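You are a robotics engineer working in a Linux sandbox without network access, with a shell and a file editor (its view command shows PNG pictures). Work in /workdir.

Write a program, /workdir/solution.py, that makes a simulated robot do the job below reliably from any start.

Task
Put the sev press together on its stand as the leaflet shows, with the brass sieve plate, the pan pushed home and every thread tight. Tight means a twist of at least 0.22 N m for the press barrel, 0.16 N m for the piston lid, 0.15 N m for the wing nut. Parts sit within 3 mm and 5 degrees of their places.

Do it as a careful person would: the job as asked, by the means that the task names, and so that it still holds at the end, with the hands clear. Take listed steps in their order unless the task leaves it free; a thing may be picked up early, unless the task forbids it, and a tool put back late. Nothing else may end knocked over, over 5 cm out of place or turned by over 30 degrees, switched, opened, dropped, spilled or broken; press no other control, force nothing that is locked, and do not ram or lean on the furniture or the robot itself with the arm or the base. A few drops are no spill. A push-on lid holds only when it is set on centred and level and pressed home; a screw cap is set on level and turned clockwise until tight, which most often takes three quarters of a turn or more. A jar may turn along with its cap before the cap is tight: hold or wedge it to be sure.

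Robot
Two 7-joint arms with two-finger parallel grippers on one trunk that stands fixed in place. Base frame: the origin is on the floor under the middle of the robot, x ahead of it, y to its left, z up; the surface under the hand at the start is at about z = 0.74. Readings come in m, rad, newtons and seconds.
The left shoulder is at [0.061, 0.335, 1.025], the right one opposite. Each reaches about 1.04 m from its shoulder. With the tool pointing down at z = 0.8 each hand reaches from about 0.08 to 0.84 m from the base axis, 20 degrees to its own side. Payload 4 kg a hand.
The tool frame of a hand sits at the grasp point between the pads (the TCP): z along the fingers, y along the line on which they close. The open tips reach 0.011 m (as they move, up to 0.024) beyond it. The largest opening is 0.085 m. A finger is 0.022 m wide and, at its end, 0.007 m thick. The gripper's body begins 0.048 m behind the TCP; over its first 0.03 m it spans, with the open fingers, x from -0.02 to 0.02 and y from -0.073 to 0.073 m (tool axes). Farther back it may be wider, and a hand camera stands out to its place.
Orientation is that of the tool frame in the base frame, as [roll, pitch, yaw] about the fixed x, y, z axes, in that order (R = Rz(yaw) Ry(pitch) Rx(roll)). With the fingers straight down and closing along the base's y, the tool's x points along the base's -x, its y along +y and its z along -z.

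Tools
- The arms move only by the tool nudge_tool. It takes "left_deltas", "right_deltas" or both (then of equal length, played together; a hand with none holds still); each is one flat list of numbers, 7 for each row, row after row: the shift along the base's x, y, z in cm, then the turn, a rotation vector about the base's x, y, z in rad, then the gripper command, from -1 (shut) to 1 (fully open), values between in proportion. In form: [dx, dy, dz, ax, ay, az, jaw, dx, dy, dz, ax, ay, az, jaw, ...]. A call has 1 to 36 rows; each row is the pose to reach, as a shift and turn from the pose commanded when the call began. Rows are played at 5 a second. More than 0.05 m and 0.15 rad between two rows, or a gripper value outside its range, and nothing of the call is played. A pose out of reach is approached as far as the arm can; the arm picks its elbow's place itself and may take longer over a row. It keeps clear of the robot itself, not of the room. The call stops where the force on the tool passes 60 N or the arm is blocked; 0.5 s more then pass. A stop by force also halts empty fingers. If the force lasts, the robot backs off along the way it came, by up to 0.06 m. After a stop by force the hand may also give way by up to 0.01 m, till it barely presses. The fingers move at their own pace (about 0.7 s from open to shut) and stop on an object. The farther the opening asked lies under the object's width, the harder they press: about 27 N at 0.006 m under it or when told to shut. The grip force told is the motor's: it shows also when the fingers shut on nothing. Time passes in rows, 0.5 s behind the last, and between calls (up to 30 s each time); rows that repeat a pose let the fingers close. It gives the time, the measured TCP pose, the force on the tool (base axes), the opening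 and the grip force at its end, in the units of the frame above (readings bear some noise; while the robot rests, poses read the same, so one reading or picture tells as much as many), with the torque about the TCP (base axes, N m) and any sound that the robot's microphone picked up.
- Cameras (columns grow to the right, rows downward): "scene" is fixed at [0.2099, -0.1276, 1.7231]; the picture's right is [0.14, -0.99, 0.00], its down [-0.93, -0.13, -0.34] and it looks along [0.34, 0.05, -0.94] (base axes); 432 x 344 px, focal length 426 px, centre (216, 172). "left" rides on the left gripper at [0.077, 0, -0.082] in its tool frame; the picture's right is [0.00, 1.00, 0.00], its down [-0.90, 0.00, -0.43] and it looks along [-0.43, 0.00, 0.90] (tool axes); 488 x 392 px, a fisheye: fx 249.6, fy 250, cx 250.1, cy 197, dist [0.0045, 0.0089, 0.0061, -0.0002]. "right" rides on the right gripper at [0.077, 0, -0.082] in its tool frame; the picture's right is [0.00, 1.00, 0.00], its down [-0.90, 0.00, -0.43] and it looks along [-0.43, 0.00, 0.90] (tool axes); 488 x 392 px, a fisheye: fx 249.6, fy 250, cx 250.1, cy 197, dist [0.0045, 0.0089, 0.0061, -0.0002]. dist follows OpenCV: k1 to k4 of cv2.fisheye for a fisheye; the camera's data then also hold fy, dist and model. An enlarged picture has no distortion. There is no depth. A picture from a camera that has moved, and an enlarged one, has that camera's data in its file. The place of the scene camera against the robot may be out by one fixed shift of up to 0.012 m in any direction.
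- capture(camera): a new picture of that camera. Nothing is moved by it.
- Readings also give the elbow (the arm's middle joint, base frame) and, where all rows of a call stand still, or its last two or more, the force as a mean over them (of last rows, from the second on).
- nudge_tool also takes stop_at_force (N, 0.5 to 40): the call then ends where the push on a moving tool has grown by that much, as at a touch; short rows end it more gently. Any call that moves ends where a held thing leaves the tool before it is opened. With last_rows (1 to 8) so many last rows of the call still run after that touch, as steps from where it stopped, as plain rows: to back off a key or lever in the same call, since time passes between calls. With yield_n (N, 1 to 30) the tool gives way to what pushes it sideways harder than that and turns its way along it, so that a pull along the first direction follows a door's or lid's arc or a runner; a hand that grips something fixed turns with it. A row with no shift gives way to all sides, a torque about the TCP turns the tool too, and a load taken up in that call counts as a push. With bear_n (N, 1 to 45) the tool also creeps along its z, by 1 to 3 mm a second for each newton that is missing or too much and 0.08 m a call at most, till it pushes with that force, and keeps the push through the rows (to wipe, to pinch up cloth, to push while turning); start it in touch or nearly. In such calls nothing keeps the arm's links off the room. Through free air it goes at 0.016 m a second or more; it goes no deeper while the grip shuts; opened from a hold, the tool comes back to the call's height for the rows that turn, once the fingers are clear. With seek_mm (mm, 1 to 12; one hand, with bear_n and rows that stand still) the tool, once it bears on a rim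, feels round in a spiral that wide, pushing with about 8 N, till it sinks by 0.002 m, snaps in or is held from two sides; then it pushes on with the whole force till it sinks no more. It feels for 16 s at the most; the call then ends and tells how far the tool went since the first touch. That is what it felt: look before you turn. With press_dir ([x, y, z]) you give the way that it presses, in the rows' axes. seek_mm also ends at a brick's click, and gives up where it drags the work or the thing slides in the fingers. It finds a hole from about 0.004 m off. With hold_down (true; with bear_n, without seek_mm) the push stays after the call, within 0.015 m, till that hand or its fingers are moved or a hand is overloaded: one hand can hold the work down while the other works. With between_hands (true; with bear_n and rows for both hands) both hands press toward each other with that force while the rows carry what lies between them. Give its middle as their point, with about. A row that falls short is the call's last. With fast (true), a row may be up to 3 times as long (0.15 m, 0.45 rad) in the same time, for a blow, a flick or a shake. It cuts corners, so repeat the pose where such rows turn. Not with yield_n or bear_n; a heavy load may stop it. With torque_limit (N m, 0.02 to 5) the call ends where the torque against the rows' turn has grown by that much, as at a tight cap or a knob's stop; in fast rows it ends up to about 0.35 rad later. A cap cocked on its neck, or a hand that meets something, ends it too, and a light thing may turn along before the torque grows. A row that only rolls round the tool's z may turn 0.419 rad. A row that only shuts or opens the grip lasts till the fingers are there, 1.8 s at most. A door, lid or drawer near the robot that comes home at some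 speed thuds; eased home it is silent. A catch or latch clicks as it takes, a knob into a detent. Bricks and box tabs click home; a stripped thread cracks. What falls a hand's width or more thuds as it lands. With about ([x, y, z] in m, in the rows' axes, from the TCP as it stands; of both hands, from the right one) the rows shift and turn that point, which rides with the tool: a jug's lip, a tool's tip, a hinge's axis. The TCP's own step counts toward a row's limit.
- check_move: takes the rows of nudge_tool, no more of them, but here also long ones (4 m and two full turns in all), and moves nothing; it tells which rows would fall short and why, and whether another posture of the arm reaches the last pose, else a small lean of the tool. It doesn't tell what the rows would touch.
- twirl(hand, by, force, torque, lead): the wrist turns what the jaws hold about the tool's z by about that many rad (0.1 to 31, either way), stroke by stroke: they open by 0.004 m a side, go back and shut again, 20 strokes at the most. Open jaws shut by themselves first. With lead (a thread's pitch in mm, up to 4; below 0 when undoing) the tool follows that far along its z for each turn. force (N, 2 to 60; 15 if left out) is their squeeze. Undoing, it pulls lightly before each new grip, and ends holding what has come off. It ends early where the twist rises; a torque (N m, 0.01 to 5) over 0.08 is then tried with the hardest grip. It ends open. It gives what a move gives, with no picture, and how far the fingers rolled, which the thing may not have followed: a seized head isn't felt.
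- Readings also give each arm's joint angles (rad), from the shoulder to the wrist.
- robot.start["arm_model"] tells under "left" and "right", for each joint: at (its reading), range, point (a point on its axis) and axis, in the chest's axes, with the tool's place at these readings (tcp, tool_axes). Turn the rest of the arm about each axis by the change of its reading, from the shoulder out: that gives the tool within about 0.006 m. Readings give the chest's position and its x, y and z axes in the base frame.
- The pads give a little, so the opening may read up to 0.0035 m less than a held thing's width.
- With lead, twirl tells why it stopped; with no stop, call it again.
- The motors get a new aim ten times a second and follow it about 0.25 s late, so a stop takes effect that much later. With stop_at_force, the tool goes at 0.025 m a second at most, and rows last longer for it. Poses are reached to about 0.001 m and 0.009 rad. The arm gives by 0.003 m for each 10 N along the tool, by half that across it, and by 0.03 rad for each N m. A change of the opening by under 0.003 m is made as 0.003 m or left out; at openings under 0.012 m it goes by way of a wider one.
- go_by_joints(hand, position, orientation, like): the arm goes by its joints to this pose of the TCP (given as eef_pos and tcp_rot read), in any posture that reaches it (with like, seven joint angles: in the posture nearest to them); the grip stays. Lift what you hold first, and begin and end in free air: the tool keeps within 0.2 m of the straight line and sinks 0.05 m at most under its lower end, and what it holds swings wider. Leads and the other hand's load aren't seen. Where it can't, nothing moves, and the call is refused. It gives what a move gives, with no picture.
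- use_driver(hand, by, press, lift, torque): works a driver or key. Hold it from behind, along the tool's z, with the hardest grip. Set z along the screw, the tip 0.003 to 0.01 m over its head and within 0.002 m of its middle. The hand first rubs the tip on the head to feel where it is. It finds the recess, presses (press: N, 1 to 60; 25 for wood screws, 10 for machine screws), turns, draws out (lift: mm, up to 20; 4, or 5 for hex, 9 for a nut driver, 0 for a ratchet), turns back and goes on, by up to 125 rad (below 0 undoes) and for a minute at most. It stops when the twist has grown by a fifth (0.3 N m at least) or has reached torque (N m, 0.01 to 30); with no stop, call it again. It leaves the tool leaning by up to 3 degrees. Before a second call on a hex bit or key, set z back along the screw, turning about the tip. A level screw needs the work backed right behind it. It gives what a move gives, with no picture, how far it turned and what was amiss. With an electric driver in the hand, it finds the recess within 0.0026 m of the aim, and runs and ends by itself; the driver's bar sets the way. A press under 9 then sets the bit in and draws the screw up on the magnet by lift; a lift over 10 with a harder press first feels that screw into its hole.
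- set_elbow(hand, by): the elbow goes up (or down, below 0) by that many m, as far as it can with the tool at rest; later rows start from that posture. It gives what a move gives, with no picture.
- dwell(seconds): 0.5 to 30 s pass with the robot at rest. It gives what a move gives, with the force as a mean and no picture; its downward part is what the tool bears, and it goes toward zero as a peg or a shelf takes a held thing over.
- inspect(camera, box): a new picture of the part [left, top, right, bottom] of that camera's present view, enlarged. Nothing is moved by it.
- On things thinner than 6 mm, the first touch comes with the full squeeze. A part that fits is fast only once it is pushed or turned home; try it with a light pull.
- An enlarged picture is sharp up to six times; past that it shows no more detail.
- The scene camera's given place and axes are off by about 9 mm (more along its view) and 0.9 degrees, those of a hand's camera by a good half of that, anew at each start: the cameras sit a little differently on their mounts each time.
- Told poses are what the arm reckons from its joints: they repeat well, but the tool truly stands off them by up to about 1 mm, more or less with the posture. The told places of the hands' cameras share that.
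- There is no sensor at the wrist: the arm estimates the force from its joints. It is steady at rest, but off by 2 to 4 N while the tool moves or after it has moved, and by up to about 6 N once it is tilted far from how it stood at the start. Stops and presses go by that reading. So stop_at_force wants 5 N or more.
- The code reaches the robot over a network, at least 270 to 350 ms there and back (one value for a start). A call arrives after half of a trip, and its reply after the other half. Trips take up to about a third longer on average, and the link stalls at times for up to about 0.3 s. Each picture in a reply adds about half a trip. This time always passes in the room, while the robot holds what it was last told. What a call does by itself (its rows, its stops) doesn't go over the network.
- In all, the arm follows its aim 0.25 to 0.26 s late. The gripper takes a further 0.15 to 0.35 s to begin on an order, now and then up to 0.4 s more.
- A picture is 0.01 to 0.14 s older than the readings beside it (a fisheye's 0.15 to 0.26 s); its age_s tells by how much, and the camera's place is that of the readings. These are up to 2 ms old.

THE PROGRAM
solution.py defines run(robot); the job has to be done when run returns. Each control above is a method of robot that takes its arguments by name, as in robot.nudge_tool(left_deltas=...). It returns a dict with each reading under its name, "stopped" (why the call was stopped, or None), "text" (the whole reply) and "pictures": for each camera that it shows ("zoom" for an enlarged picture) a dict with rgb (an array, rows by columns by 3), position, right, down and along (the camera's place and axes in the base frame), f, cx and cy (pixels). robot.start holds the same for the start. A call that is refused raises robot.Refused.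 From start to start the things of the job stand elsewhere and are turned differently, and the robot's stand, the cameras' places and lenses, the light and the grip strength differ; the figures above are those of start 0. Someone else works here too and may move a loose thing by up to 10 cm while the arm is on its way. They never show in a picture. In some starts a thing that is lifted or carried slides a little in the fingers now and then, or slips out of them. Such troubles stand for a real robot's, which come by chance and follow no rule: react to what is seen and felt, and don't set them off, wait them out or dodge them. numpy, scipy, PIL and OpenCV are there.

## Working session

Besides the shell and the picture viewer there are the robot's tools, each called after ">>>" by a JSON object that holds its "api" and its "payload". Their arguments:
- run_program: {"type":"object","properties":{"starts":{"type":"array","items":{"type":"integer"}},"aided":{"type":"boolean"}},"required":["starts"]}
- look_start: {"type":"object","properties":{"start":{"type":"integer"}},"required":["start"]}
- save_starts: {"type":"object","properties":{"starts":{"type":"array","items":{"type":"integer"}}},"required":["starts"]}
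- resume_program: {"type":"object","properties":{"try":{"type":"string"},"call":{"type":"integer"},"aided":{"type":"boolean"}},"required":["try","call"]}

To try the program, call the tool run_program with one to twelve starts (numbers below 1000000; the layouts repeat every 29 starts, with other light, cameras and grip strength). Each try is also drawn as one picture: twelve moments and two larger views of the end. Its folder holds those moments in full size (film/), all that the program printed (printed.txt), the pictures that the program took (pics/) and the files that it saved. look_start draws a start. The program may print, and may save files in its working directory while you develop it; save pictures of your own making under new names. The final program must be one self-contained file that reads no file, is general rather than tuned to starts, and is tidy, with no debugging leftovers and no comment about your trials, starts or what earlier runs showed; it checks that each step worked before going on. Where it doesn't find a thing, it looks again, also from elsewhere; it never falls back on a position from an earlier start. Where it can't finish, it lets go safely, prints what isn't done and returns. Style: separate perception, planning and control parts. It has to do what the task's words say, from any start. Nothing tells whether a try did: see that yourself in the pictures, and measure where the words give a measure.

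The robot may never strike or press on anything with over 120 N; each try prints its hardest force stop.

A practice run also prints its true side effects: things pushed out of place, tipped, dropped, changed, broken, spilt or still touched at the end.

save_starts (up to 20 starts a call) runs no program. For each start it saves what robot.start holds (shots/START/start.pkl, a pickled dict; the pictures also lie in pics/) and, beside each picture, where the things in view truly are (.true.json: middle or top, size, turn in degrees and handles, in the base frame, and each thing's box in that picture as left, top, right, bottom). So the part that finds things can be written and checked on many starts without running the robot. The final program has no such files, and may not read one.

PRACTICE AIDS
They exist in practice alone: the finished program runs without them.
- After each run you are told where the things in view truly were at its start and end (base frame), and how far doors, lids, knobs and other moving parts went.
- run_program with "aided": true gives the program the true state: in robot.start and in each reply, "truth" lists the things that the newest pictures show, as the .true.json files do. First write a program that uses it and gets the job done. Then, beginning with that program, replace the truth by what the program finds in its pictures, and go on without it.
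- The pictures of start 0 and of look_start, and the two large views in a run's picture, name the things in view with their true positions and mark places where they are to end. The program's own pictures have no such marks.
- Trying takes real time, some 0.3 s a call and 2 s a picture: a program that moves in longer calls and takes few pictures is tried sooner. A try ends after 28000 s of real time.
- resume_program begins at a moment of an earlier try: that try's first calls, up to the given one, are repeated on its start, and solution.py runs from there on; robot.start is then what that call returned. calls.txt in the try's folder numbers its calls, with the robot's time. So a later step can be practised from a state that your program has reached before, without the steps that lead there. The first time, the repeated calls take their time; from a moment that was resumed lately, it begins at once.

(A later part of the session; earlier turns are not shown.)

```bash
cd /workdir; cat src/f_job.py
```

```text
# ======================================================================================
# The job
# ======================================================================================

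class Handling(Bench):
    """Taking things, carrying them and setting them down."""

    def pick(self, thing, move):
        """Takes a thing; gives False, with the hand still empty, if things round it have moved."""
        arm, grasp = move.arm, move.grasp
        self.go(arm, move.source @ grasp.tool @ shift(z=-APPROACH), move.opening)
        for stray in self.strays(arm.picture(), thing):
            before = stray.centre
            self.locate(stray)
            if np.linalg.norm(stray.centre - before) > 0.004:
                return False
        self.go(arm, move.source @ grasp.tool @ shift(z=-APPROACH))
        view, others = arm.picture(thing.centre, thing.shape.radius + 0.01), self.bodies(thing)
        source = refine(thing.shape, move.source, [view], (2.5, 1.5, 1.2), others, STILL)
        dbg('hover', thing.name, agreement(thing.shape, source, [view], others) / thing.match, source, move.source, views=[view], items=[(thing.shape, source)] + others)
        if agreement(thing.shape, source, [view], others) < 0.6 * thing.match:
            return False
        tool = source @ grasp.tool
        if grasp.grounded:
            tool = self.touch_floor(arm, tool, grasp.width)
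        elif arm.feel(tool):
            raise Trouble(f"the hand met something on its way to the {thing.name}")
        if grasp.rough:
            arm.set_jaw(0)
        if not (arm.gripping if grasp.rough else arm.grip(grasp.width)):
            raise Trouble(f"the fingers did not get hold of the {thing.name}")
        dbg('grip', arm.opening, grasp.width, arm.reading('contact_force'))
        off = apply(inverse(tool), arm.pose[:3, 3])
        arm.held, arm.grasp, arm.in_hand = thing, grasp, shift(-off[0], 0, -off[2]) @ inverse(tool) @ source
        self.overviews = []
        arm.slide(shift(z=0.03) @ arm.pose, 0.006)
        return True

    @staticmethod
    def touch_floor(arm, tool, width):
        """Levels the fingers and lowers them so that their tips will brush the floor as they shut."""
        tool = turn(swing(tool[:3, 1], tool[:3, 1] * [1, 1, 0]), apply(tool, tip_reach(width) * Z)) @ tool
        swing_out = tip_reach(width) - tip_reach(arm.opening)
        arm.slide(tool @ shift(z=-0.03))
        if arm.feel(tool @ shift(z=-0.001)) or arm.feel(tool @ shift(z=swing_out + 0.007), 5.0, 0.0007):
            arm.send([arm.pose @ shift(z=0.0006 - swing_out)])
        dbg('floor', apply(inverse(tool), arm.pose[:3, 3]))
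        if apply(inverse(tool), arm.pose[:3, 3])[2] < -0.002:
            raise Trouble("the fingertips landed on something")
        return tool

    def check_hold(self, arm, point, radius):
        """Looks how the thing sits in the fingers; gives the view."""
        thing = arm.held
        if not arm.gripping:
            raise Trouble(f"the {thing.name} has slipped out")
        view = arm.picture(point, radius)
        score, pose = held_pose(thing.shape, view.tool @ arm.in_hand, view, self.bodies())
        dbg('in hand', thing.name, score / thing.match, pose, view.tool @ arm.in_hand, views=[view], items=[(thing.shape, pose)] + self.bodies())
        arm.in_hand = inverse(view.tool) @ pose
        return view

    def release(self, arm):
        thing, arm.held = arm.held, None
        thing.pose = arm.pose @ arm.in_hand
        arm.set_jaw(arm.opening + (0.008 if thing.name == "pan" else 0.016))
        self.back_off(arm, min(APPROACH, thing.shape.radius))

    @staticmethod
    def back_off(arm, distance=APPROACH):
        arm.send(straight(arm.pose, arm.pose @ shift(z=-distance), 0.008))

    def set_down(self, arm, way):
        thing = arm.held
        self.go(arm, way[0] @ inverse(arm.in_hand))
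        if not arm.grasp.rough:
            self.check_hold(arm, apply(arm.pose @ arm.in_hand, thing.shape.centre), thing.shape.radius + 0.01)
        goal = shift(z=-0.0005) @ way[-1] @ inverse(arm.in_hand)
        for force in (5.0, 7.0):
            if arm.gripping and arm.pose[2, 3] > goal[2, 3] + 0.003:
                arm.feel(goal, force, 0.001)
        dbg('set down', (arm.pose @ arm.in_hand)[:3, 3] - way[-1][:3, 3], arm.reply['stopped'])
        self.release(arm)
        if thing.pose[2, 2] > 0.5:
            thing.pose = rested(thing.shape, thing.pose)

    def make_room(self, thing, seat_blocked):
        """Puts aside the thing that cannot be taken, or else a loose part that is in the way."""
        focus = apply(self.stand.pose, 0.12 * X * (thing.name == "pan")) if seat_blocked else thing.centre
        loose = [part for part in self.things.values() if part.name in PINCHES and not part.fitted
                 and np.linalg.norm((part.centre - focus)[:2]) < 0.15 and not (seat_blocked and part is thing)]
        for part in sorted(loose, key=lambda part: np.linalg.norm(part.centre - focus)):
            self.locate(part)
            move = Planner(part, self.room(part)).move(part.pose, ASIDE)
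            if move:
                print(f"Putting the {part.name} aside.")
                if self.pick(part, move):
                    self.set_down(move.arm, move.way)
                    self.locate(part)
                return
        raise Trouble(f"the {thing.name} cannot be taken to its place")

    def fetch(self, thing, ways):
        """Ends with the located thing in a hand, held so that it can go along one of its ways."""
        for _ in range(7):
            planner = Planner(thing, self.room(thing), ways())
            move, stops = planner.next_move()
            dbg('plan', thing.name, stops, move)
            if move is None:
                self.make_room(thing, not planner.seat_in_reach())
            elif self.pick(thing, move):
                if not stops:
                    return move
                self.set_down(move.arm, move.way)
            self.locate(thing)
        raise Trouble(f"the {thing.name} could not be taken")

    def landing(self, part, pose):
        """Where a part that is lost at a pose most likely comes down: on its seat, or on the table."""
        seat = SEATS.get(part.name)
        if seat and (self.things[seat.base].fitted or seat.base == "stand"):
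            place = apply(self.things[seat.base].pose, seat.stop * MM * Z)
            if np.linalg.norm(pose[:2, 3] - place[:2]) < 0.02:
                return pose_of(rested(part.shape, pose)[:3, :3], place)
        return shift(z=TABLE + 0.005 - part.shape.lowest(pose)) @ pose

    def let_go(self):
        """After trouble: sets down what the hand still holds and takes the hand away."""
        arm = self.active
        if arm.held and arm.gripping:
            arm.send(straight(arm.pose, shift(z=0.03) @ arm.pose, 0.005), stop_at_force=15)
        if arm.held and arm.gripping:
            arm.held.pose = rested(arm.held.shape, arm.pose @ arm.in_hand)
            way = Planner(arm.held, self.room(arm.held)).delivery(arm, arm.grasp, ASIDE)[1]
            if way is not None:
                return self.set_down(arm, way)
        if arm.held:
            arm.held.pose, arm.held = self.landing(arm.held, arm.pose @ arm.in_hand), None
        if arm.gripping:
            arm.set_jaw(arm.opening + 0.012)
        self.back_off(arm)

    def stroke(self, strokes, opening, without=(), prices=0.0):
        """Brings the hand that suits best to the start of one of the strokes; gives both."""
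        best = self.room(*without).best_stroke(strokes, opening, prices)
        if best is None:
            raise Trouble("no hand can get there")
        arm, stroke = best
        self.go(arm, stroke[0], opening)
        return arm, stroke


THREAD_PITCH = 0.002
TIGHTENING = 0.45
NUT_TIGHTENING = 0.55
ORDER = ("pan", "cup", "sieve plate", "barrel", "lid", "crank", "wing nut")


class Job(Handling):
    """The leaflet's steps. Each part is brought to its seat, made fast there and checked."""

    drawn = False

    def draw_stand_near(self):
        """Slides the stand a little toward the robot if its top is at the edge of the arms' reach;
        farther only if it is beyond."""
        stand = self.stand
        self.review()
        for _ in range(4):
            step = stand_shift(stand, self.arms, self.bodies(stand, *self.fitted()), -0.001 if self.drawn else 0.012)
            if not step.any():
                return
            strokes, prices = drags(stand.pose, step)
            arm, (_, start, end) = self.stroke(strokes, 0.036, [stand, *self.fitted()], prices)
            if arm.feel(start) or not arm.grip(0.0177):
                raise Trouble("the fingers did not get hold of the stand")
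            self.drawn = True
            arm.feel(shift(z=0.002) @ end, 35.0, 0.002)
            self.move_press(shift(*(arm.pose[:3, 3] - start[:3, 3]) * [1, 1, 0]))
            dbg('drag', step, arm.pose[:3, 3] - start[:3, 3], arm.reading('contact_force'), arm.reply['stopped'])
            arm.set_jaw(0.036)
            self.back_off(arm)
            self.review()

    def move_press(self, motion):
        """Notes that the stand has moved, with all that is fitted on it."""
        for thing in (self.stand, *self.fitted()):
            thing.pose = motion @ thing.pose

    def seat_of(self, part, fast):
        """The pose of a part that is set on its seat, or made fast there."""
        if part.name == "pan":
            return self.stand.pose @ PAN_HOME @ shift(0 if fast else 0.01)
        seat = SEATS[part.name]
        return self.things[seat.base].pose @ shift(z=MM * (seat.final if fast else seat.stop))

    def misfit(self, part):
        """How the part lies to its final place: the offset, in that place's axes, and the tilt."""
        pose = inverse(self.seat_of(part, True)) @ part.pose
        return pose[:3, 3], angle_between(pose[:3, 2], Z)

    def is_set_on(self, part):
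        (x, y, z), tilt = self.misfit(part)
        if part.name == "pan":
            return -0.004 < x < 0.03 and abs(y) < 0.004 and abs(z) < 0.005 and tilt < 0.08
        seat = SEATS[part.name]
        return np.hypot(x, y) < 0.004 and -0.004 < z < MM * (seat.stop - seat.final + 3) and tilt < 0.16

    def is_home(self, part):
        offset, tilt = self.misfit(part)
        dbg('misfit', part.name, offset, np.degrees(tilt))
        across, along = (0.0028, 0.004) if part.name == "pan" else (0.0035, 0.0025)
        return np.hypot(*offset[:2]) < across and abs(offset[2]) < along and tilt < 0.07

    def slide_pan_in(self, pan):
        move = self.fetch(pan, lambda: pan_ways(pan.shape, self.stand.pose, self.bodies(pan, self.stand)))
        arm = move.arm
        self.go(arm, move.way[0] @ inverse(arm.in_hand))
        for aside in (0, 0.001, -0.001):
            view = self.check_hold(arm, apply(move.way[0], -0.03 * X), 0.1)
            offset = self.base_shift(self.stand, view, arm) + aside * self.stand.pose[:3, 1] + abs(aside) * Z
            passed = []
            for tool in shift(*offset) @ move.way @ inverse(arm.in_hand):
                if arm.feel(tool, 12.0):
                    break
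                passed.append(tool)
            else:
                arm.feel(shift(z=-0.004) @ arm.pose, 5.0, 0.0007)
                return self.release(arm)
            dbg('seek', 'pan caught', len(passed), apply(inverse(tool), arm.pose[:3, 3]), arm.reading('contact_force') @ self.stand.pose[:3, :3])
            for tool in passed[::-1]:
                arm.feel(tool, 20.0, 0.004)
        raise Trouble("the pan catches on the stand")

    def push_pan_home(self, pan):
        arm, (above, start, home) = self.stroke(pushes(self.seat_of(pan, True)), 0.0, [pan])
        inward = unit(home[:3, 3] - start[:3, 3])
        if arm.feel(start):
            raise Trouble("the fingers met something in front of the pan")
        touched = arm.feel(shift(*0.006 * inward) @ home, 8.0, 0.001)
        short = (home[:3, 3] - arm.pose[:3, 3]) @ inward
        dbg('push', touched, short)
        arm.slide(shift(*-0.008 * inward) @ arm.pose)
        arm.slide(above)
        pan.pose = self.seat_of(pan, True)
        if not touched or short > 0.003:
            raise Trouble("the pan did not come to its stop")

    def base_shift(self, base, view, arm):
        """How far a view from the hand shows the part below it off from where it was last seen."""
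        others = self.bodies(base) + carried(arm.load[1:], view.tool)
        shape = Shape(spindle_prisms(), 1.0) if base.name == "lid" else base.shape
        pose = refine(shape, base.pose, [view], (2.5, 1.5, 1, 1), others, STILL)
        score = agreement(shape, pose, [view], others)
        dbg('base', base.name, score / base.match, share_in_sight((shape, pose), view, others), pose, base.pose, views=[view], items=[(shape, pose)] + others)
        if 0 < score < 0.25 * base.match and share_in_sight((shape, pose), view, others) > 0.3:
            raise Trouble(f"the {base.name} is not where it was")
        return pose[:3, 3] - base.pose[:3, 3]

    def seat_ways(self, part):
        ways = ways_down(SEATS[part.name], self.things[SEATS[part.name].base].pose)
        if part.name == "crank" and Planner(part, self.room(part), along_lugs(ways, self.stand.pose)).seat_in_reach():
            return along_lugs(ways, self.stand.pose)
        return ways

    def lower_onto_seat(self, part):
        base = self.things[SEATS[part.name].base]
        move = self.fetch(part, lambda: self.seat_ways(part))
        arm, (above, seated) = move.arm, move.way
        self.go(arm, above @ inverse(arm.in_hand))
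        for spin in (0, 0, 0.04, -0.04):
            view = self.check_hold(arm, above[:3, 3], min(0.065, 2 * part.shape.radius))
            held = view.tool @ arm.in_hand
            goal = shift(*self.base_shift(base, view, arm)) @ above @ turn(Z * spin)
            if not part.folds:
                goal[:3, :3] = (turn(swing(held[:3, 2], goal[:3, 2])) @ held)[:3, :3]
            arm.slide(goal @ inverse(arm.in_hand))
            if self.descend(arm, seated):
                return self.release(arm)
            arm.slide(goal @ inverse(arm.in_hand), 0.005)
        raise Trouble(f"the {part.name} does not go onto its seat")

    @staticmethod
    def descend(arm, seated):
        """Lowers the held part until it touches; tells whether it has come down to its seat."""
        def height():
            return (arm.pose @ arm.in_hand)[2, 3] - seated[2, 3]

        touched = arm.feel(shift(z=-height() - 0.014) @ arm.pose, 6.0, 0.001)
        dbg('descend', height(), arm.reading('contact_force'), arm.reply['stopped'])
        if not touched:
            raise Trouble(f"the {arm.held.name} met nothing where its seat should be")
        if height() > 0.0022 and arm.gripping:
            arm.seek()
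            dbg('seek', height(), arm.reply['text'][-300:])
        return height() <= 0.0022

    def press_plate(self, plate):
        """Presses the plate down with the fingertips, which also tells whether it lies flat."""
        plate.pose = self.seat_of(plate, True)
        top = plate.shape.high[2]
        arm, (_, down) = self.stroke(plunges(plate.pose, top, 0.0, 0.035, (0, 0.15, -0.15)), 0.0, [plate])
        arm.feel(down @ shift(z=0.006), 7.0, 0.001)
        depth = apply(inverse(down), arm.pose[:3, 3])[2]
        dbg('plate depth', depth)
        self.back_off(arm, 0.035)
        if depth > 0.004:
            plate.pose = None
        if not -0.0025 < depth < 0.004:
            raise Trouble("the sieve plate does not lie flat in the cup")

    def screw(self, part, height, width):
        """Screws the barrel or the lid down, gripping it at a height. The hand creeps up as it
        works, so it is set back on that height for each turn."""
        arm, (_, down) = self.stroke(plunges(part.pose, height, width, 0.03), width + 0.018)
        travel = max(self.misfit(part)[0][2], 0.0)
        total, tight = 0.0, False
        while not tight and total < 10 * np.pi:
            roll = turn(Z * heading((inverse(down) @ arm.pose)[:, 0]))
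            tool = down @ shift(z=min(travel, THREAD_PITCH * total / (2 * np.pi))) @ roll
            dbg('creep', apply(inverse(tool), arm.pose[:3, 3]), arm.opening)
            if arm.opening < width + 0.004:
                arm.set_jaw(width + 0.012)
            if arm.feel(tool) and arm.pose[2, 3] > tool[2, 3] + 0.004:
                raise Trouble(f"the hand met something on its way to the {part.name}")
            turned, tight = arm.twirl(2 * np.pi, TIGHTENING, THREAD_PITCH / MM)
            dbg('twirl', turned, tight, arm.reply['stopped'], arm.reply.get('strokes'))
            total += max(turned, 2.0)
        self.back_off(arm)
        part.pose = self.seat_of(part, True)
        if not tight:
            raise Trouble(f"the {part.name} does not get tight")

    def find_square(self, lid):
        top, views = apply(lid.pose, 0.063 * Z), []
        for _ in range(3):
            views.append(self.look(top, 0.02, views, distance=0.16, at=lid))
        lid.pose = lid.pose @ turn(Z * square_turn(lid.pose, views))
        dbg('square', lid.pose, views=views, items=[lid.body])

    def wind_nut(self, nut):
        """Screws the nut down by half turns. The pads take its hub, with the wings between them."""
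        width, wide = 0.0152, 0.05
        upright = shift(*self.things["lid"].pose[:2, 3], nut.pose[2, 3]) @ turn(Z * heading(nut.pose[:, 0]))
        arm, (_, tool) = self.stroke(plunges(upright, 0.005, width, 0.015)[::6], wide)
        if arm.feel(tool):
            raise Trouble("the hand met something on its way to the wing nut")
        idle, roll, tight = arm.resting_twist(), arm.kinematics.roll, False
        for _ in range(18):
            if roll(tool) > 1.0:
                tool = arm.spin(tool, -np.pi)[0]
            if not arm.grip(width):
                raise Trouble("the fingers did not get hold of the wing nut")
            tool, stopped = arm.spin(tool, 1.6 - roll(tool), 0.07, 0.001, torque_limit=0.35)
            dbg('wind', stopped, arm.twist, arm.opening)
            if stopped:
                tool, tight = arm.tighten(tool, NUT_TIGHTENING, idle)
            arm.set_jaw(wide)
            if tight:
                break
        self.back_off(arm, 0.025)
        wings_lag = 0.4
        nut.pose = shift(*self.seat_of(nut, True)[:3, 3]) @ turn(Z * (heading(tool[:, 0]) + wings_lag))
        if not tight:
            raise Trouble("the wing nut does not get tight")

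    def make_fast(self, part):
        if part.name == "pan":
            self.push_pan_home(part)
        elif part.name == "sieve plate":
            self.press_plate(part)
        elif part.name == "barrel":
            self.screw(part, 0.04, 0.05)
        elif part.name == "lid":
            self.screw(part, 0.0145, 0.0594)
        elif part.name == "wing nut":
            self.wind_nut(part)
        if part.name in ("pan", "barrel", "lid", "wing nut") and not self.confirm(part):
            raise Trouble(f"the {part.name} is not to be seen in its place")
        if part.name != "crank" and not self.is_home(part):
            raise Trouble(f"the {part.name} is not home")

    def install(self, part):
        if part.name in ("pan", "cup"):
            self.attempt(self.draw_stand_near, tries=2)
        by_touch = part.name == "sieve plate"
        if not (by_touch and part.pose is not None and self.is_set_on(part)):
            self.locate(part)
        if not self.is_set_on(part):
            if part.name == "crank":
                self.find_square(self.things["lid"])
            if part.name == "pan":
                self.slide_pan_in(part)
            else:
                self.lower_onto_seat(part)
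            dbg.save(self, part.name + ' on')
            if not by_touch and not (self.confirm(part) and self.is_set_on(part)):
                raise Trouble(f"the {part.name} does not sit on its seat")
        self.make_fast(part)
        part.pose = shift(*(self.seat_of(part, True) - part.pose)[:3, 3] / 2) @ part.pose
        part.fitted = True

    def set_upright(self, lean):
        """Takes the leaning press by the stud, or by the nut on it, and brings it upright."""
        lid, crank, nut = (self.things[name] for name in ("lid", "crank", "wing nut"))
        top = apply(lid.pose, 0.074 * Z)
        aside = shift(*(apply(lean, top) - top))
        place = shift(*top) @ turn(Z * heading((lid if nut.pose is None else nut).pose[:, 0]))
        strokes = [[aside @ above, aside @ down, down] for above, down in plunges(place, 0.0, 0.01, 0.025)[::6]]
        arm, (_, leaning, upright) = self.stroke(strokes, 0.05, [lid, crank, nut])
        if arm.feel(leaning):
            raise Trouble("the hand met something on its way to the top of the press")
        arm.set_jaw(0)
        arm.feel(upright, 15.0, 0.001)
        arm.set_jaw(0.05)
        self.back_off(arm, 0.025)

    def review(self):
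        """Finds the stand again, and sees to it that the press stands upright in it."""
        before = self.stand.pose
        try:
            self.locate(self.stand)
            motion = self.stand.pose @ inverse(before)
        finally:
            self.stand.pose = before
        self.move_press(motion)
        barrel, lid = self.things["barrel"], self.things["lid"]
        for _ in range(3 * lid.fitted):
            views = []
            for _ in range(2):
                views.append(self.look(lid.pose[:3, 3], 0.075, views, distance=0.27, slant=0.7, at=lid))
            score, lean = press_lean(self.stand.pose, [barrel.body, lid.body], views)
            dbg('lean', score, np.degrees(angle_between(lean[:3, 2], Z)), views=views, items=[(lid.shape, lean @ lid.pose)])
            if angle_between(lean[:3, 2], Z) < 0.025:
                return
            print("Setting the press upright.")
            self.set_upright(lean)
        if lid.fitted:
            raise Trouble("the press leans")

    def check_all(self):
        """Looks at the finished press; a part that is no longer home counts as not fitted."""
        self.review()
        for name in ("pan", "crank", "wing nut"):
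            part = self.things[name]
            part.fitted = self.confirm(part) and self.is_home(part)

    def attempt(self, step, *arguments, tries=6):
        """Does a step, letting go and starting it again after trouble; tells whether it got done."""
        for count in range(tries):
            try:
                if count and step == self.install and self.things["cup"].fitted:
                    self.review()
                step(*arguments)
                return True
            except Trouble as trouble:
                print(f"Trouble: {trouble}.")
                dbg.save(self, 'trouble')
            try:
                self.let_go()
            except Trouble as trouble:
                print(f"Trouble while letting go: {trouble}.")
        return False

    def fitted(self):
        return [self.things[name] for name in ORDER if self.things[name].fitted]

    def missing(self):
        return [self.things[name] for name in ORDER if not self.things[name].fitted]

    def assemble(self):
        """Tells whether all parts got fitted and passed the last check."""
        for _ in range(2):
            for part in self.missing():
                if not self.attempt(self.install, part):
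                    return False
                dbg.save(self, part.name)
            if self.attempt(self.check_all, tries=3) and not self.missing():
                return True
        return False

    def work(self):
        done = False
        if self.stand.pose is not None or self.attempt(self.take_stock, tries=2):
            dbg.save(self, 'stock')
            done = self.assemble()
        self.attempt(lambda: self.go(self.active, self.active.rest), tries=1)
        names = [part.name for part in self.missing()] or ["the last check"]
        print("The press is assembled." if done else f"Not done: {', '.join(names)}.")


def run(robot):
    Job(robot).work()
```

```bash
cd /workdir; cat src/d_arm.py src/c_reach.py; cat build.py x/dev.py
```

```text
# ======================================================================================
# Control
# ======================================================================================

class Trouble(Exception):
    """A step did not work out."""


class Arm:
    """One arm with its gripper and its camera."""

    def __init__(self, robot, side):
        self.robot, self.side = robot, side
        self.reply = robot.start
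        self.kinematics = Kinematics(robot.start["arm_model"][side], robot.start["chest position"])
        self.camera = Camera()
        self.overview = View(robot.start["pictures"][side], self.camera)
        self.jaw = WIDEST
        self.held = None
        self.in_hand = None
        self.grasp = None
        place = np.array([0.42, 0.38 * self.kinematics.outward, 1.06])
        self.rest = shift(*place) @ turn(Z * np.pi) @ DOWN

    def call(self, control, **arguments):
        try:
            return getattr(self.robot, control)(**arguments)
        except self.robot.Refused as refusal:
            raise Trouble(f"{control} was refused: {refusal}") from None

    def reading(self, name):
        return np.array(self.reply[f"{self.side}_{name}"])

    @property
    def pose(self):
        return pose_of(Rotation.from_euler("xyz", self.reading("tcp_rot")).as_matrix(), self.reading("eef_pos"))

    @property
    def opening(self):
        return float(self.reading("opening"))

    @property
    def twist(self):
        """The torque against a clockwise turn of the tool."""
        return float(-self.reading("ft_torque") @ self.pose[:3, 2])

    @property
    def load(self):
        """The hand and what it holds, as bodies in the tool frame."""
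        hand = [(hand_shape(self.opening), np.eye(4))]
        return hand + [(self.held.shape, self.in_hand)] if self.held else hand

    @property
    def gripping(self):
        """Whether something keeps the fingers from closing as far as they were told to."""
        return self.opening > self.jaw + 0.0015

    def send(self, path, **options):
        """Plays up to 36 poses as one call and returns why it stopped early, if it did."""
        start = self.pose
        jaw = float(np.clip(2 * self.jaw / WIDEST - 1, -1, 1))
        rows = [[*(100 * (pose[:3, 3] - start[:3, 3])), *rotvec_between(start, pose), jaw] for pose in path]
        self.reply = self.call("nudge_tool", **{f"{self.side}_deltas": np.ravel(rows).tolist()}, **options)
        return self.reply["stopped"]

    def follow(self, path, **options):
        """Moves along a path through free air."""
        while len(path):
            turns = [np.linalg.norm(rotvec_between(self.pose, pose)) for pose in path[:36]]
            count = max(1, int(np.argmax(np.append(turns, np.pi) > 1.9)))
            stopped = self.send(path[:count], **options)
            if stopped:
                raise Trouble(f"the {self.side} arm was stopped: {stopped}")
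            goal, path = path[count - 1], path[count:]
            if np.linalg.norm(goal[:3, 3] - self.pose[:3, 3]) > 0.008 or np.linalg.norm(rotvec_between(goal, self.pose)) > 0.04:
                dbg('short', goal[:3, 3], self.pose[:3, 3], rotvec_between(goal, self.pose), self.reading('joint angles'), self.reading('contact_force'), self.reply['text'][-200:])
                if np.linalg.norm(self.reading("contact_force")) < 10:
                    self.kinematics.barred.append(self.kinematics.wrist(goal))
                raise Trouble(f"the {self.side} arm fell short")
            self.raise_elbow()

    def slide(self, goal, step=0.01):
        self.follow(straight(self.pose, goal, step))

    def feel(self, goal, force=8.0, step=0.002):
        """Moves straight to a pose, slowly; tells whether a touch ended the move."""
        path = straight(self.pose, goal, step)
        stopped = any(self.send(path[k:k + 36], stop_at_force=force) for k in range(0, len(path), 36))
        return stopped or np.linalg.norm(goal[:3, 3] - self.pose[:3, 3]) > 0.003

    def resting_twist(self):
        self.reply = self.call("dwell", seconds=1.0)
        return self.twist

    def seek(self):
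        """Feels round in a spiral until what the hand holds sinks into its seat."""
        self.send([self.pose] * 2, bear_n=9, seek_mm=4, press_dir=[0, 0, -1])

    def spin(self, start, angle, step=0.14, pitch=0.0, **options):
        """Turns the tool about the axis of a pose, following a thread; gives the pose that it has
        come to on that axis, and whether the turn was stopped."""
        def turned(by):
            return start @ shift(z=pitch * by / (2 * np.pi)) @ turn(Z * by)

        count = int(abs(angle) / step) + 1
        for angles in np.array_split(np.linspace(0, angle, count + 1)[1:], int(abs(angle) / 1.7) + 1):
            if self.send([turned(by) for by in angles], **options):
                return turned(angles[-1] + heading((inverse(turned(angles[-1])) @ self.pose)[:, 0])), True
        return turned(angle), False

    def tighten(self, tool, torque, idle):
        """Turns on in small steps until the twist has risen over the idle one by the torque; gives
        the pose come to and whether it has."""
        twists = [0.0] * 3
        while self.kinematics.roll(tool) < 2.6 and np.mean(twists[-3:]) < torque:
            if len(twists) > 12 and np.mean(twists[-5:]) < torque / 4:
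                break
            tool = self.spin(tool, 0.06)[0]
            twists.append(self.twist - idle)
        dbg('tighten', np.round(twists[3:], 2).tolist(), idle)
        return tool, np.mean(twists[-3:]) >= torque

    def twirl(self, angle, torque, pitch):
        """Screws what lies between the fingers; gives the angle turned and whether it is tight."""
        self.reply = self.call("twirl", hand=self.side, by=angle, force=20, torque=torque, lead=np.sign(angle) * pitch)
        self.jaw = self.opening
        reason = self.reply["stopped"] or ""
        slipped_at = re.search(r"too hard.* ([\d.]+) N m", reason)
        tight = "torque asked for" in reason or bool(slipped_at) and float(slipped_at[1]) > 0.8 * torque
        return abs(self.reply["fingers rolled"]), tight

    def raise_elbow(self):
        top = self.kinematics.posture(self.pose)[0]
        if np.linalg.norm(top - self.reading("elbow")) > 0.05:
            self.reply = self.call("set_elbow", hand=self.side, by=0.3)

    def unwind(self, pose):
        """Goes to a pose in free air by the joints, into the posture that the plans count on."""
        angles = Rotation.from_matrix(pose[:3, :3]).as_euler("xyz")
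        self.reply = self.call("go_by_joints", hand=self.side, position=pose[:3, 3].tolist(),
                               orientation=angles.tolist(), like=self.kinematics.joints(pose))

    def set_jaw(self, opening):
        self.jaw = float(np.clip(opening, 0, WIDEST))
        self.send([self.pose])

    def grip(self, width):
        """Shuts on a thing; tells whether it has the width that it should."""
        self.set_jaw(width - 0.0065)
        return self.gripping and abs(self.opening - width) < 0.003

    def picture(self, point=None, radius=0.0):
        """A view from the hand's camera: all of it, or enlarged on a ball round a point."""
        if point is None:
            picture = self.call("capture", camera=self.side)["pictures"][self.side]
        else:
            point = apply(self.overview.tool @ inverse(self.pose), point)
            size = self.overview.size
            half = np.clip(radius * self.overview.pixels_per_metre(point), size[0] / 12, size[1] / 2 - 1)
            middle = np.clip(self.overview.project(point), half, size - half)
            window = np.round(np.concatenate([middle - half, middle + half])).astype(int).tolist()
            picture = self.call("inspect", camera=self.side, box=window)["pictures"]["zoom"]
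        if not self.camera.count:
            self.camera.balance(picture["rgb"])
        self.camera.compare(picture, self.pose)
        return View(picture, self.camera, self.opening)


# ======================================================================================
# Planning
# ======================================================================================

ROOM = (-0.75, 0.53)
FOREARM = Shape([Prism(circle(82, sides=10), (-75, 260), BLACK)], 20.0)
DETOURS = ((0, 0), (0.09, 0), (0.13, 0), (0.09, 0.05), (0.17, 0), (0.13, 0.06), (0.24, 0), (0.17, 0.1),
           (0.24, 0.05), (0.24, 0.12), (0.24, 0.2), (0.3, 0.12), (0.3, 0.25), (0.05, 0), (0.05, 0.05))


class Kinematics:
    """An arm's posture for a tool pose, with the elbow at the top of its circle."""

    def __init__(self, model, chest):
        points = np.array(model["point"])
        self.shoulder = np.array([*points[0, :2], points[1, 2]]) + chest
        self.upper = np.linalg.norm(points[3] - points[1])
        self.fore = np.linalg.norm(points[5] - points[3])
        self.hand = np.linalg.norm(model["tcp"] - points[5])
        self.outward = np.sign(self.shoulder[1])
        self.barred = []

    def wrist(self, poses):
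        return poses[..., :3, 3] - self.hand * poses[..., :3, 2]

    def posture(self, poses):
        """The elbow's place, the wrist's distance, and the forearm twist, wrist bend and roll."""
        poses = np.asarray(poses)
        tool_x, tool_z = poses[..., :3, 0], poses[..., :3, 2]
        wrist = self.wrist(poses)
        span = np.linalg.norm(wrist - self.shoulder, axis=-1, keepdims=True)
        along = (wrist - self.shoulder) / span
        hinge = unit(np.cross(Z, along))
        foot = (self.upper ** 2 - self.fore ** 2 + span ** 2) / (2 * span)
        rise = np.sqrt(np.maximum(self.upper ** 2 - foot ** 2, 0))
        elbow = self.shoulder + foot * along + rise * np.cross(along, hinge)
        forearm = unit(wrist - elbow)
        pitch_axis = unit(np.cross(forearm, tool_z))
        twist = np.arctan2(np.sum(np.cross(hinge, pitch_axis) * forearm, -1), np.sum(hinge * pitch_axis, -1))
        bend = np.arccos(np.clip(np.sum(forearm * tool_z, -1), -1, 1))
        roll = np.arctan2(-np.sum(pitch_axis * tool_x, -1), np.sum(np.cross(tool_z, pitch_axis) * tool_x, -1))
        return elbow, span[..., 0], twist, bend, roll

    def forearm(self, pose):
        wrist = self.wrist(pose)
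        return FOREARM, shift(*wrist) @ turn(swing(Z, self.posture(pose)[0] - wrist))

    def limb(self, load, pose):
        """What the tool carries and the forearm, as bodies."""
        return carried(load, pose) + [self.forearm(pose)]

    def roll(self, poses):
        return self.posture(poses)[4]

    def slack(self, poses, any_roll=False):
        """How far the poses are inside the reach: in m, with 0.1 m for each rad of joint travel. The
        wrist keeps off the trunk, and off the places where the arm has fallen short."""
        _, span, twist, bend, roll = self.posture(poses)
        wrist = self.wrist(np.asarray(poses))
        angles = [2.3 - np.abs(twist), bend - 0.4, 1.92 - bend, 2.7 - np.abs(roll) * (not any_roll)]
        return np.min([self.upper + self.fore - 0.011 - span, span - 0.3, 0.1 * np.min(angles, axis=0),
                       wrist[..., 0] - 0.26 + np.maximum(self.outward * wrist[..., 1] - 0.1, 0),
                       *(np.linalg.norm(wrist - place, axis=-1) - 0.03 for place in self.barred)], axis=0)

    def joints(self, pose):
        elbow, span, twist, bend, roll = self.posture(pose)
        upper = elbow - self.shoulder
        ahead = unit((self.wrist(pose) - self.shoulder) * [1, 1, 0])
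        crook = np.arccos((span ** 2 - self.upper ** 2 - self.fore ** 2) / (2 * self.upper * self.fore))
        angles = [-self.outward * heading(ahead), np.arctan2(upper @ ahead, upper[2]), 0.0, crook,
                  self.outward * twist, bend, self.outward * roll]
        return [float(angle) for angle in angles]

    def blend(self, start, end):
        """Poses from start to end, rolling the way round that keeps the last joint off its stop."""
        tilt = swing(start[:3, 2], end[:3, 2])
        rest = inverse(turn(tilt) @ start) @ end
        spin = heading(rest[:3, 0])
        for _ in range(2):
            travel = np.linalg.norm(end[:3, 3] - start[:3, 3])
            count = int(max(travel / 0.03, np.hypot(spin, np.linalg.norm(tilt)) / 0.11)) + 1
            path = np.array([turn(tilt * t) @ start @ turn(Z * spin * t) for t in np.linspace(0, 1, count + 1)])
            path[:, :3, 3] = np.linspace(start[:3, 3], end[:3, 3], count + 1)
            rolls = self.roll(path)
            wraps = np.round((np.unwrap(rolls)[-1] - rolls[-1]) / (2 * np.pi))
            if not wraps:
                break
            spin -= 2 * np.pi * wraps
        return path[1:]


def straight(start, end, step=0.03):
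    """Poses along the short way from start to end."""
    rotvec = rotvec_between(start, end)
    travel = end[:3, 3] - start[:3, 3]
    count = int(max(np.linalg.norm(travel) / step, np.linalg.norm(rotvec) / 0.11)) + 1
    return np.array([shift(*(travel * t)) @ turn(rotvec * t, start[:3, 3]) @ start
                     for t in np.linspace(0, 1, count + 1)[1:]])


def clearance(moving, obstacles, limit=0.03, floor=TABLE):
    """The least distance of the moving bodies from the obstacles, the table and the room."""
    for shape, pose in moving:
        corners = apply(pose, shape.corners)
        limit = min(limit, corners[:, 2].min() - floor, ROOM[1] - corners[:, 1].max(),
                    corners[:, 1].min() - ROOM[0])
        for obstacle in obstacles:
            if limit > 0:
                limit = gap_between((shape, pose), obstacle, limit)
    return limit


def carried(load, pose):
    return [(shape, pose @ offset) for shape, offset in load]


def route(kinematics, start, goal, load, obstacles, margin):
    """A path for the tool and its load that is lifted and drawn in as far as needed to keep a margin
    from the obstacles, or None. Near its ends it may be as close to them as the ends are."""
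    gaps = np.array([clearance(kinematics.limb(load, pose), obstacles) for pose in (start, goal)])
    if gaps[1] < 0:
        return None
    slack = min(0.0, *kinematics.slack([start, goal])) - 0.004
    far = np.linalg.norm(goal[:2, 3] - start[:2, 3]) > 0.1 or np.linalg.norm(rotvec_between(start, goal)) > 0.6

    def via(pose, height, pull):
        rise = TABLE + height - min(shape.lowest(place) for shape, place in carried(load, pose))
        inward = unit((kinematics.shoulder - pose[:3, 3]) * [1, 1, 0])
        return shift(*(pull * inward + max(rise, 0) * Z)) @ pose

    detours = [(height, pull, pull) for height, pull in DETOURS if height or not far]
    detours += [(height, *pulls) for height, pull in DETOURS if pull for pulls in ((pull, 0), (0, pull))]
    for height, *pulls in detours:
        stops = [via(end, height, pull) for end, pull in zip((start, goal), pulls)]
        stops = [start] + [stop for stop, end in zip(stops, (start, goal)) if not np.allclose(stop, end)] + [goal]
        path = np.concatenate([kinematics.blend(a, b) for a, b in itertools.pairwise(stops)])
        if kinematics.slack(path).min() < slack:
            continue
        away = np.linalg.norm(path[:, None, :3, 3] - [start[:3, 3], goal[:3, 3]], axis=-1)
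        needed = np.minimum(margin, (gaps - 0.3 * np.abs(gaps) - 0.001 + 6 * margin * away).min(axis=1))
        if all(clearance(kinematics.limb(load, pose), obstacles, margin + MM) >= least
               for pose, least in zip(path, needed)):
            return path
    return None


@functools.lru_cache(maxsize=None)
def sight_lines():
    """Tool axes, and rays of the hand's camera that pass clear of the fingers, for viewing."""
    axes, rays, costs = [], [], []
    for azimuth, lean, bearing, aside in itertools.product(
            np.arange(24) * np.pi / 12, (0, 0.2, 0.4, -0.2), (0.05, 0.25, 0.42), (0, 0.35, -0.35)):
        axes.append(turn(Z * azimuth) @ DOWN @ turn(-Y * lean))
        rays.append(unit([-np.sin(bearing), np.sin(aside), np.cos(bearing)]))
        costs.append(0.5 * abs(lean) + 0.4 * abs(aside) + 0.3 * abs(bearing - 0.3))
    return np.array(axes), np.array(rays), np.array(costs)


def viewpoints(kinematics, start, point, distance, slant, eyes=()):
    """Reachable tool poses that view the point at about this slant and from a new side, best first."""
    poses, rays, costs = (values.copy() for values in sight_lines())
    sight = np.einsum("nij,nj->ni", poses[:, :3, :3], rays)
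    poses[:, :3, 3] = point - distance * sight - poses[:, :3, :3] @ MOUNT[:3, 3]
    costs += 3 * np.abs(np.arccos(-sight[:, 2]) - slant)
    costs += np.linalg.norm(poses[:, :3, 3] - start[:3, 3], axis=1)
    costs += 0.15 * np.abs(kinematics.roll(poses) - kinematics.roll(start))
    for eye in eyes:
        costs += 4 * np.maximum(0.85 - np.arccos(np.clip(sight @ unit(point - eye), -1, 1)), 0)
    order = [k for k in np.argsort(costs)]
    reachable = kinematics.slack(poses) > 0.005
    return [(costs[k], poses[k]) for k in order if reachable[k]]


import sys,glob,re
src=''.join(open(p).read() for p in sorted(glob.glob('/workdir/src/*.py')))
if len(sys.argv)==1: src=''.join(l for l in src.splitlines(True) if not re.match(r'\s*dbg[.(]',l))
for tail in sys.argv[1:]: src+='\n\n'+open(tail).read()
open('/workdir/solution.py','w').write(src)
print(len(src.splitlines()),'lines')
import pickle,sys,time,os,traceback,builtins
np.set_printoptions(suppress=True,precision=4,linewidth=200)
LOG=open('log.txt','a',buffering=1)
def print(*a,**k):
    builtins.print(*a,**k); builtins.print('>>',*a,file=LOG)
NAMES={'stand':'press stand','large board':'cup and plate board','small board':'barrel board','leaflet':'press leaflet','pan':'catch pan','cup':'lugged cup','sieve plate':'brass sieve plate','slot plate':'steel slot plate','barrel':'press barrel','lid':'piston lid','crank':'crank','wing nut':'wing nut'}
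class Spy:
    job=None
    def __init__(s,robot): s.robot=robot; s.start=robot.start; s.n=0; s.Refused=robot.Refused; s.truth={t['name']:t for t in robot.start.get('truth') or []}; dbg.spy=s; s.busy=set()
    def __getattr__(s,n):
        f=getattr(s.robot,n)
        if not callable(f): return f
        def g(**k):
            try: r=f(**k)
            finally: s.n+=1
            s.last=r
            if s.job:
                for a in s.job.arms:
                    if a.held: s.busy.add(NAMES[a.held.name])
            for t in r.get('truth') or []:
                o=s.truth.get(t['name']); s.truth[t['name']]=t
                if o and t['name'] not in s.busy and np.linalg.norm(np.subtract(o['centre'],t['centre']))>.006: dbg('MOVED',t['name'],np.subtract(t['centre'],o['centre']),'yaw',o['yaw'],t['yaw'],'tilt',o['tilt'],t['tilt'])
                s.busy.discard(t['name'])
            return r
        return g
def save(job,name,**extra):
    spy=job.arms[0].robot
    st=dict(n=spy.n,active=job.arms.index(job.active),things={k:(t.pose,t.fitted) for k,t in job.things.items()},extra=extra,
        arms=[dict(cam=vars(a.camera),jaw=a.jaw,held=a.held and a.held.name,in_hand=a.in_hand,grasp=a.grasp and vars(a.grasp),reply={k:v for k,v in a.reply.items() if k not in('pictures','truth')}) for a in job.arms],
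        start={k:v for k,v in spy.first.items() if k!='truth'})
    pickle.dump(st,open(f'{spy.n}.pkl','wb')); dbg('==',name,f'cpu {time.process_time():.0f} rss {__import__("resource").getrusage(0).ru_maxrss//1000}',f"clock {job.active.reply.get('clock')}")
def load(robot,path):
    st=pickle.load(open(path,'rb')); spy=Spy(robot); spy.start=spy.first=st['start']; spy.n=st['n']; job=spy.job=Job(spy)
    for k,(p,f) in st['things'].items(): job.things[k].pose,job.things[k].fitted=p,f
    for a,d in zip(job.arms,st['arms']):
        vars(a.camera).update(d['cam']); a.jaw=d['jaw']; a.held=d['held'] and job.things[d['held']]; a.in_hand=d['in_hand']; a.reply=d['reply']; a.grasp=d.get('grasp') and Grasp(**d['grasp'])
    job.active=job.arms[st['active']]
    r=spy.dwell(seconds=.5)
    for a in job.arms: a.reply=r
    return job,st['extra']
def fresh(robot):
    spy=Spy(robot); spy.first=robot.start; spy.job=Job(spy); return spy.job
def draw(view,items,name,sc=1.5):
    im=cv2.resize(view.raw,None,fx=sc,fy=sc,interpolation=cv2.INTER_CUBIC)
    for k,(shape,pose) in enumerate(items[:1]):
        e=shape.seen_from(apply(inverse(pose),view.eye))
        e=e.take(view.sees(apply(pose,e.points),items[:k]+items[k+1:]))
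        for u,o,c in zip((view.project(apply(pose,e.points))+0.5)*sc-0.5,e.outline,e.contour):
            cv2.circle(im,(int(u[0]*16),int(u[1]*16)),12,(255,0,255) if o else (0,200,255) if c else (255,60,0),-1,cv2.LINE_AA,4)
    cv2.imwrite(name+'.jpg',im[...,::-1])
def dbg(*a,views=(),items=()):
    out=[]; first=None; spy=dbg.spy; th=spy.job and next((spy.job.things[x] for x in a if isinstance(x,str) and x in spy.job.things),None)
    c=th.shape.centre if th else np.zeros(3)
    for x in a:
        if isinstance(x,np.ndarray) and x.shape==(4,4):
            if first is None:
                first=x; out.append(f'at{(apply(x,c)*1e3).round().astype(int)} tilt{np.degrees(angle_between(x[:3,2],Z)):.0f} yaw{np.degrees(heading(x[:,0])):.0f}')
                t=th and spy.truth.get(NAMES[th.name])
                if t: out.append(f"err{((apply(x,c)-t['centre'])*1e3).round().astype(int)} T{t['tilt']},{t['yaw']:.0f}")
            else: out.append(f'd{((apply(first,c)-apply(x,c))*1e3).round(1)} {np.degrees(th.turn_between(first,x) if th else 0):.1f}deg')
        elif isinstance(x,np.ndarray): out.append(str((x*1e3).round(1) if np.abs(x).max()<.15 else x.round(2)))
        elif isinstance(x,Move):
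            lean=lambda p:np.degrees(angle_between((p@x.grasp.tool)[:3,2],-Z)); out.append(f'{x.arm.side} c{x.cost:.1f} lean {lean(x.source):.0f}>{lean(x.way[0]):.0f} w{x.grasp.width*1e3:.0f} o{x.opening*1e3:.0f}')
        elif isinstance(x,(float,np.floating)): out.append(f'{x*1e3:.1f}mm' if abs(x)<.09 else f'{x:.2f}')
        elif x is not None: out.append(str(x)[:300 if a[0]=='seek' else 90])
    builtins.print(spy.n,*out,file=LOG)
    for k,v in enumerate(views): draw(v,list(items),f'v{spy.n}_{a[0].replace(" ","")}{k}')
dbg.save=save
def say(arm,tag=''):
    print(tag,'pos',(arm.pose[:3,3]*1e3).round(1),'F',arm.reading('contact_force'),'T',arm.reading('ft_torque'),'open',arm.opening,'|',arm.reply['stopped'])
def run(robot):
    job=fresh(robot); job.work(); save(job,'end')
```

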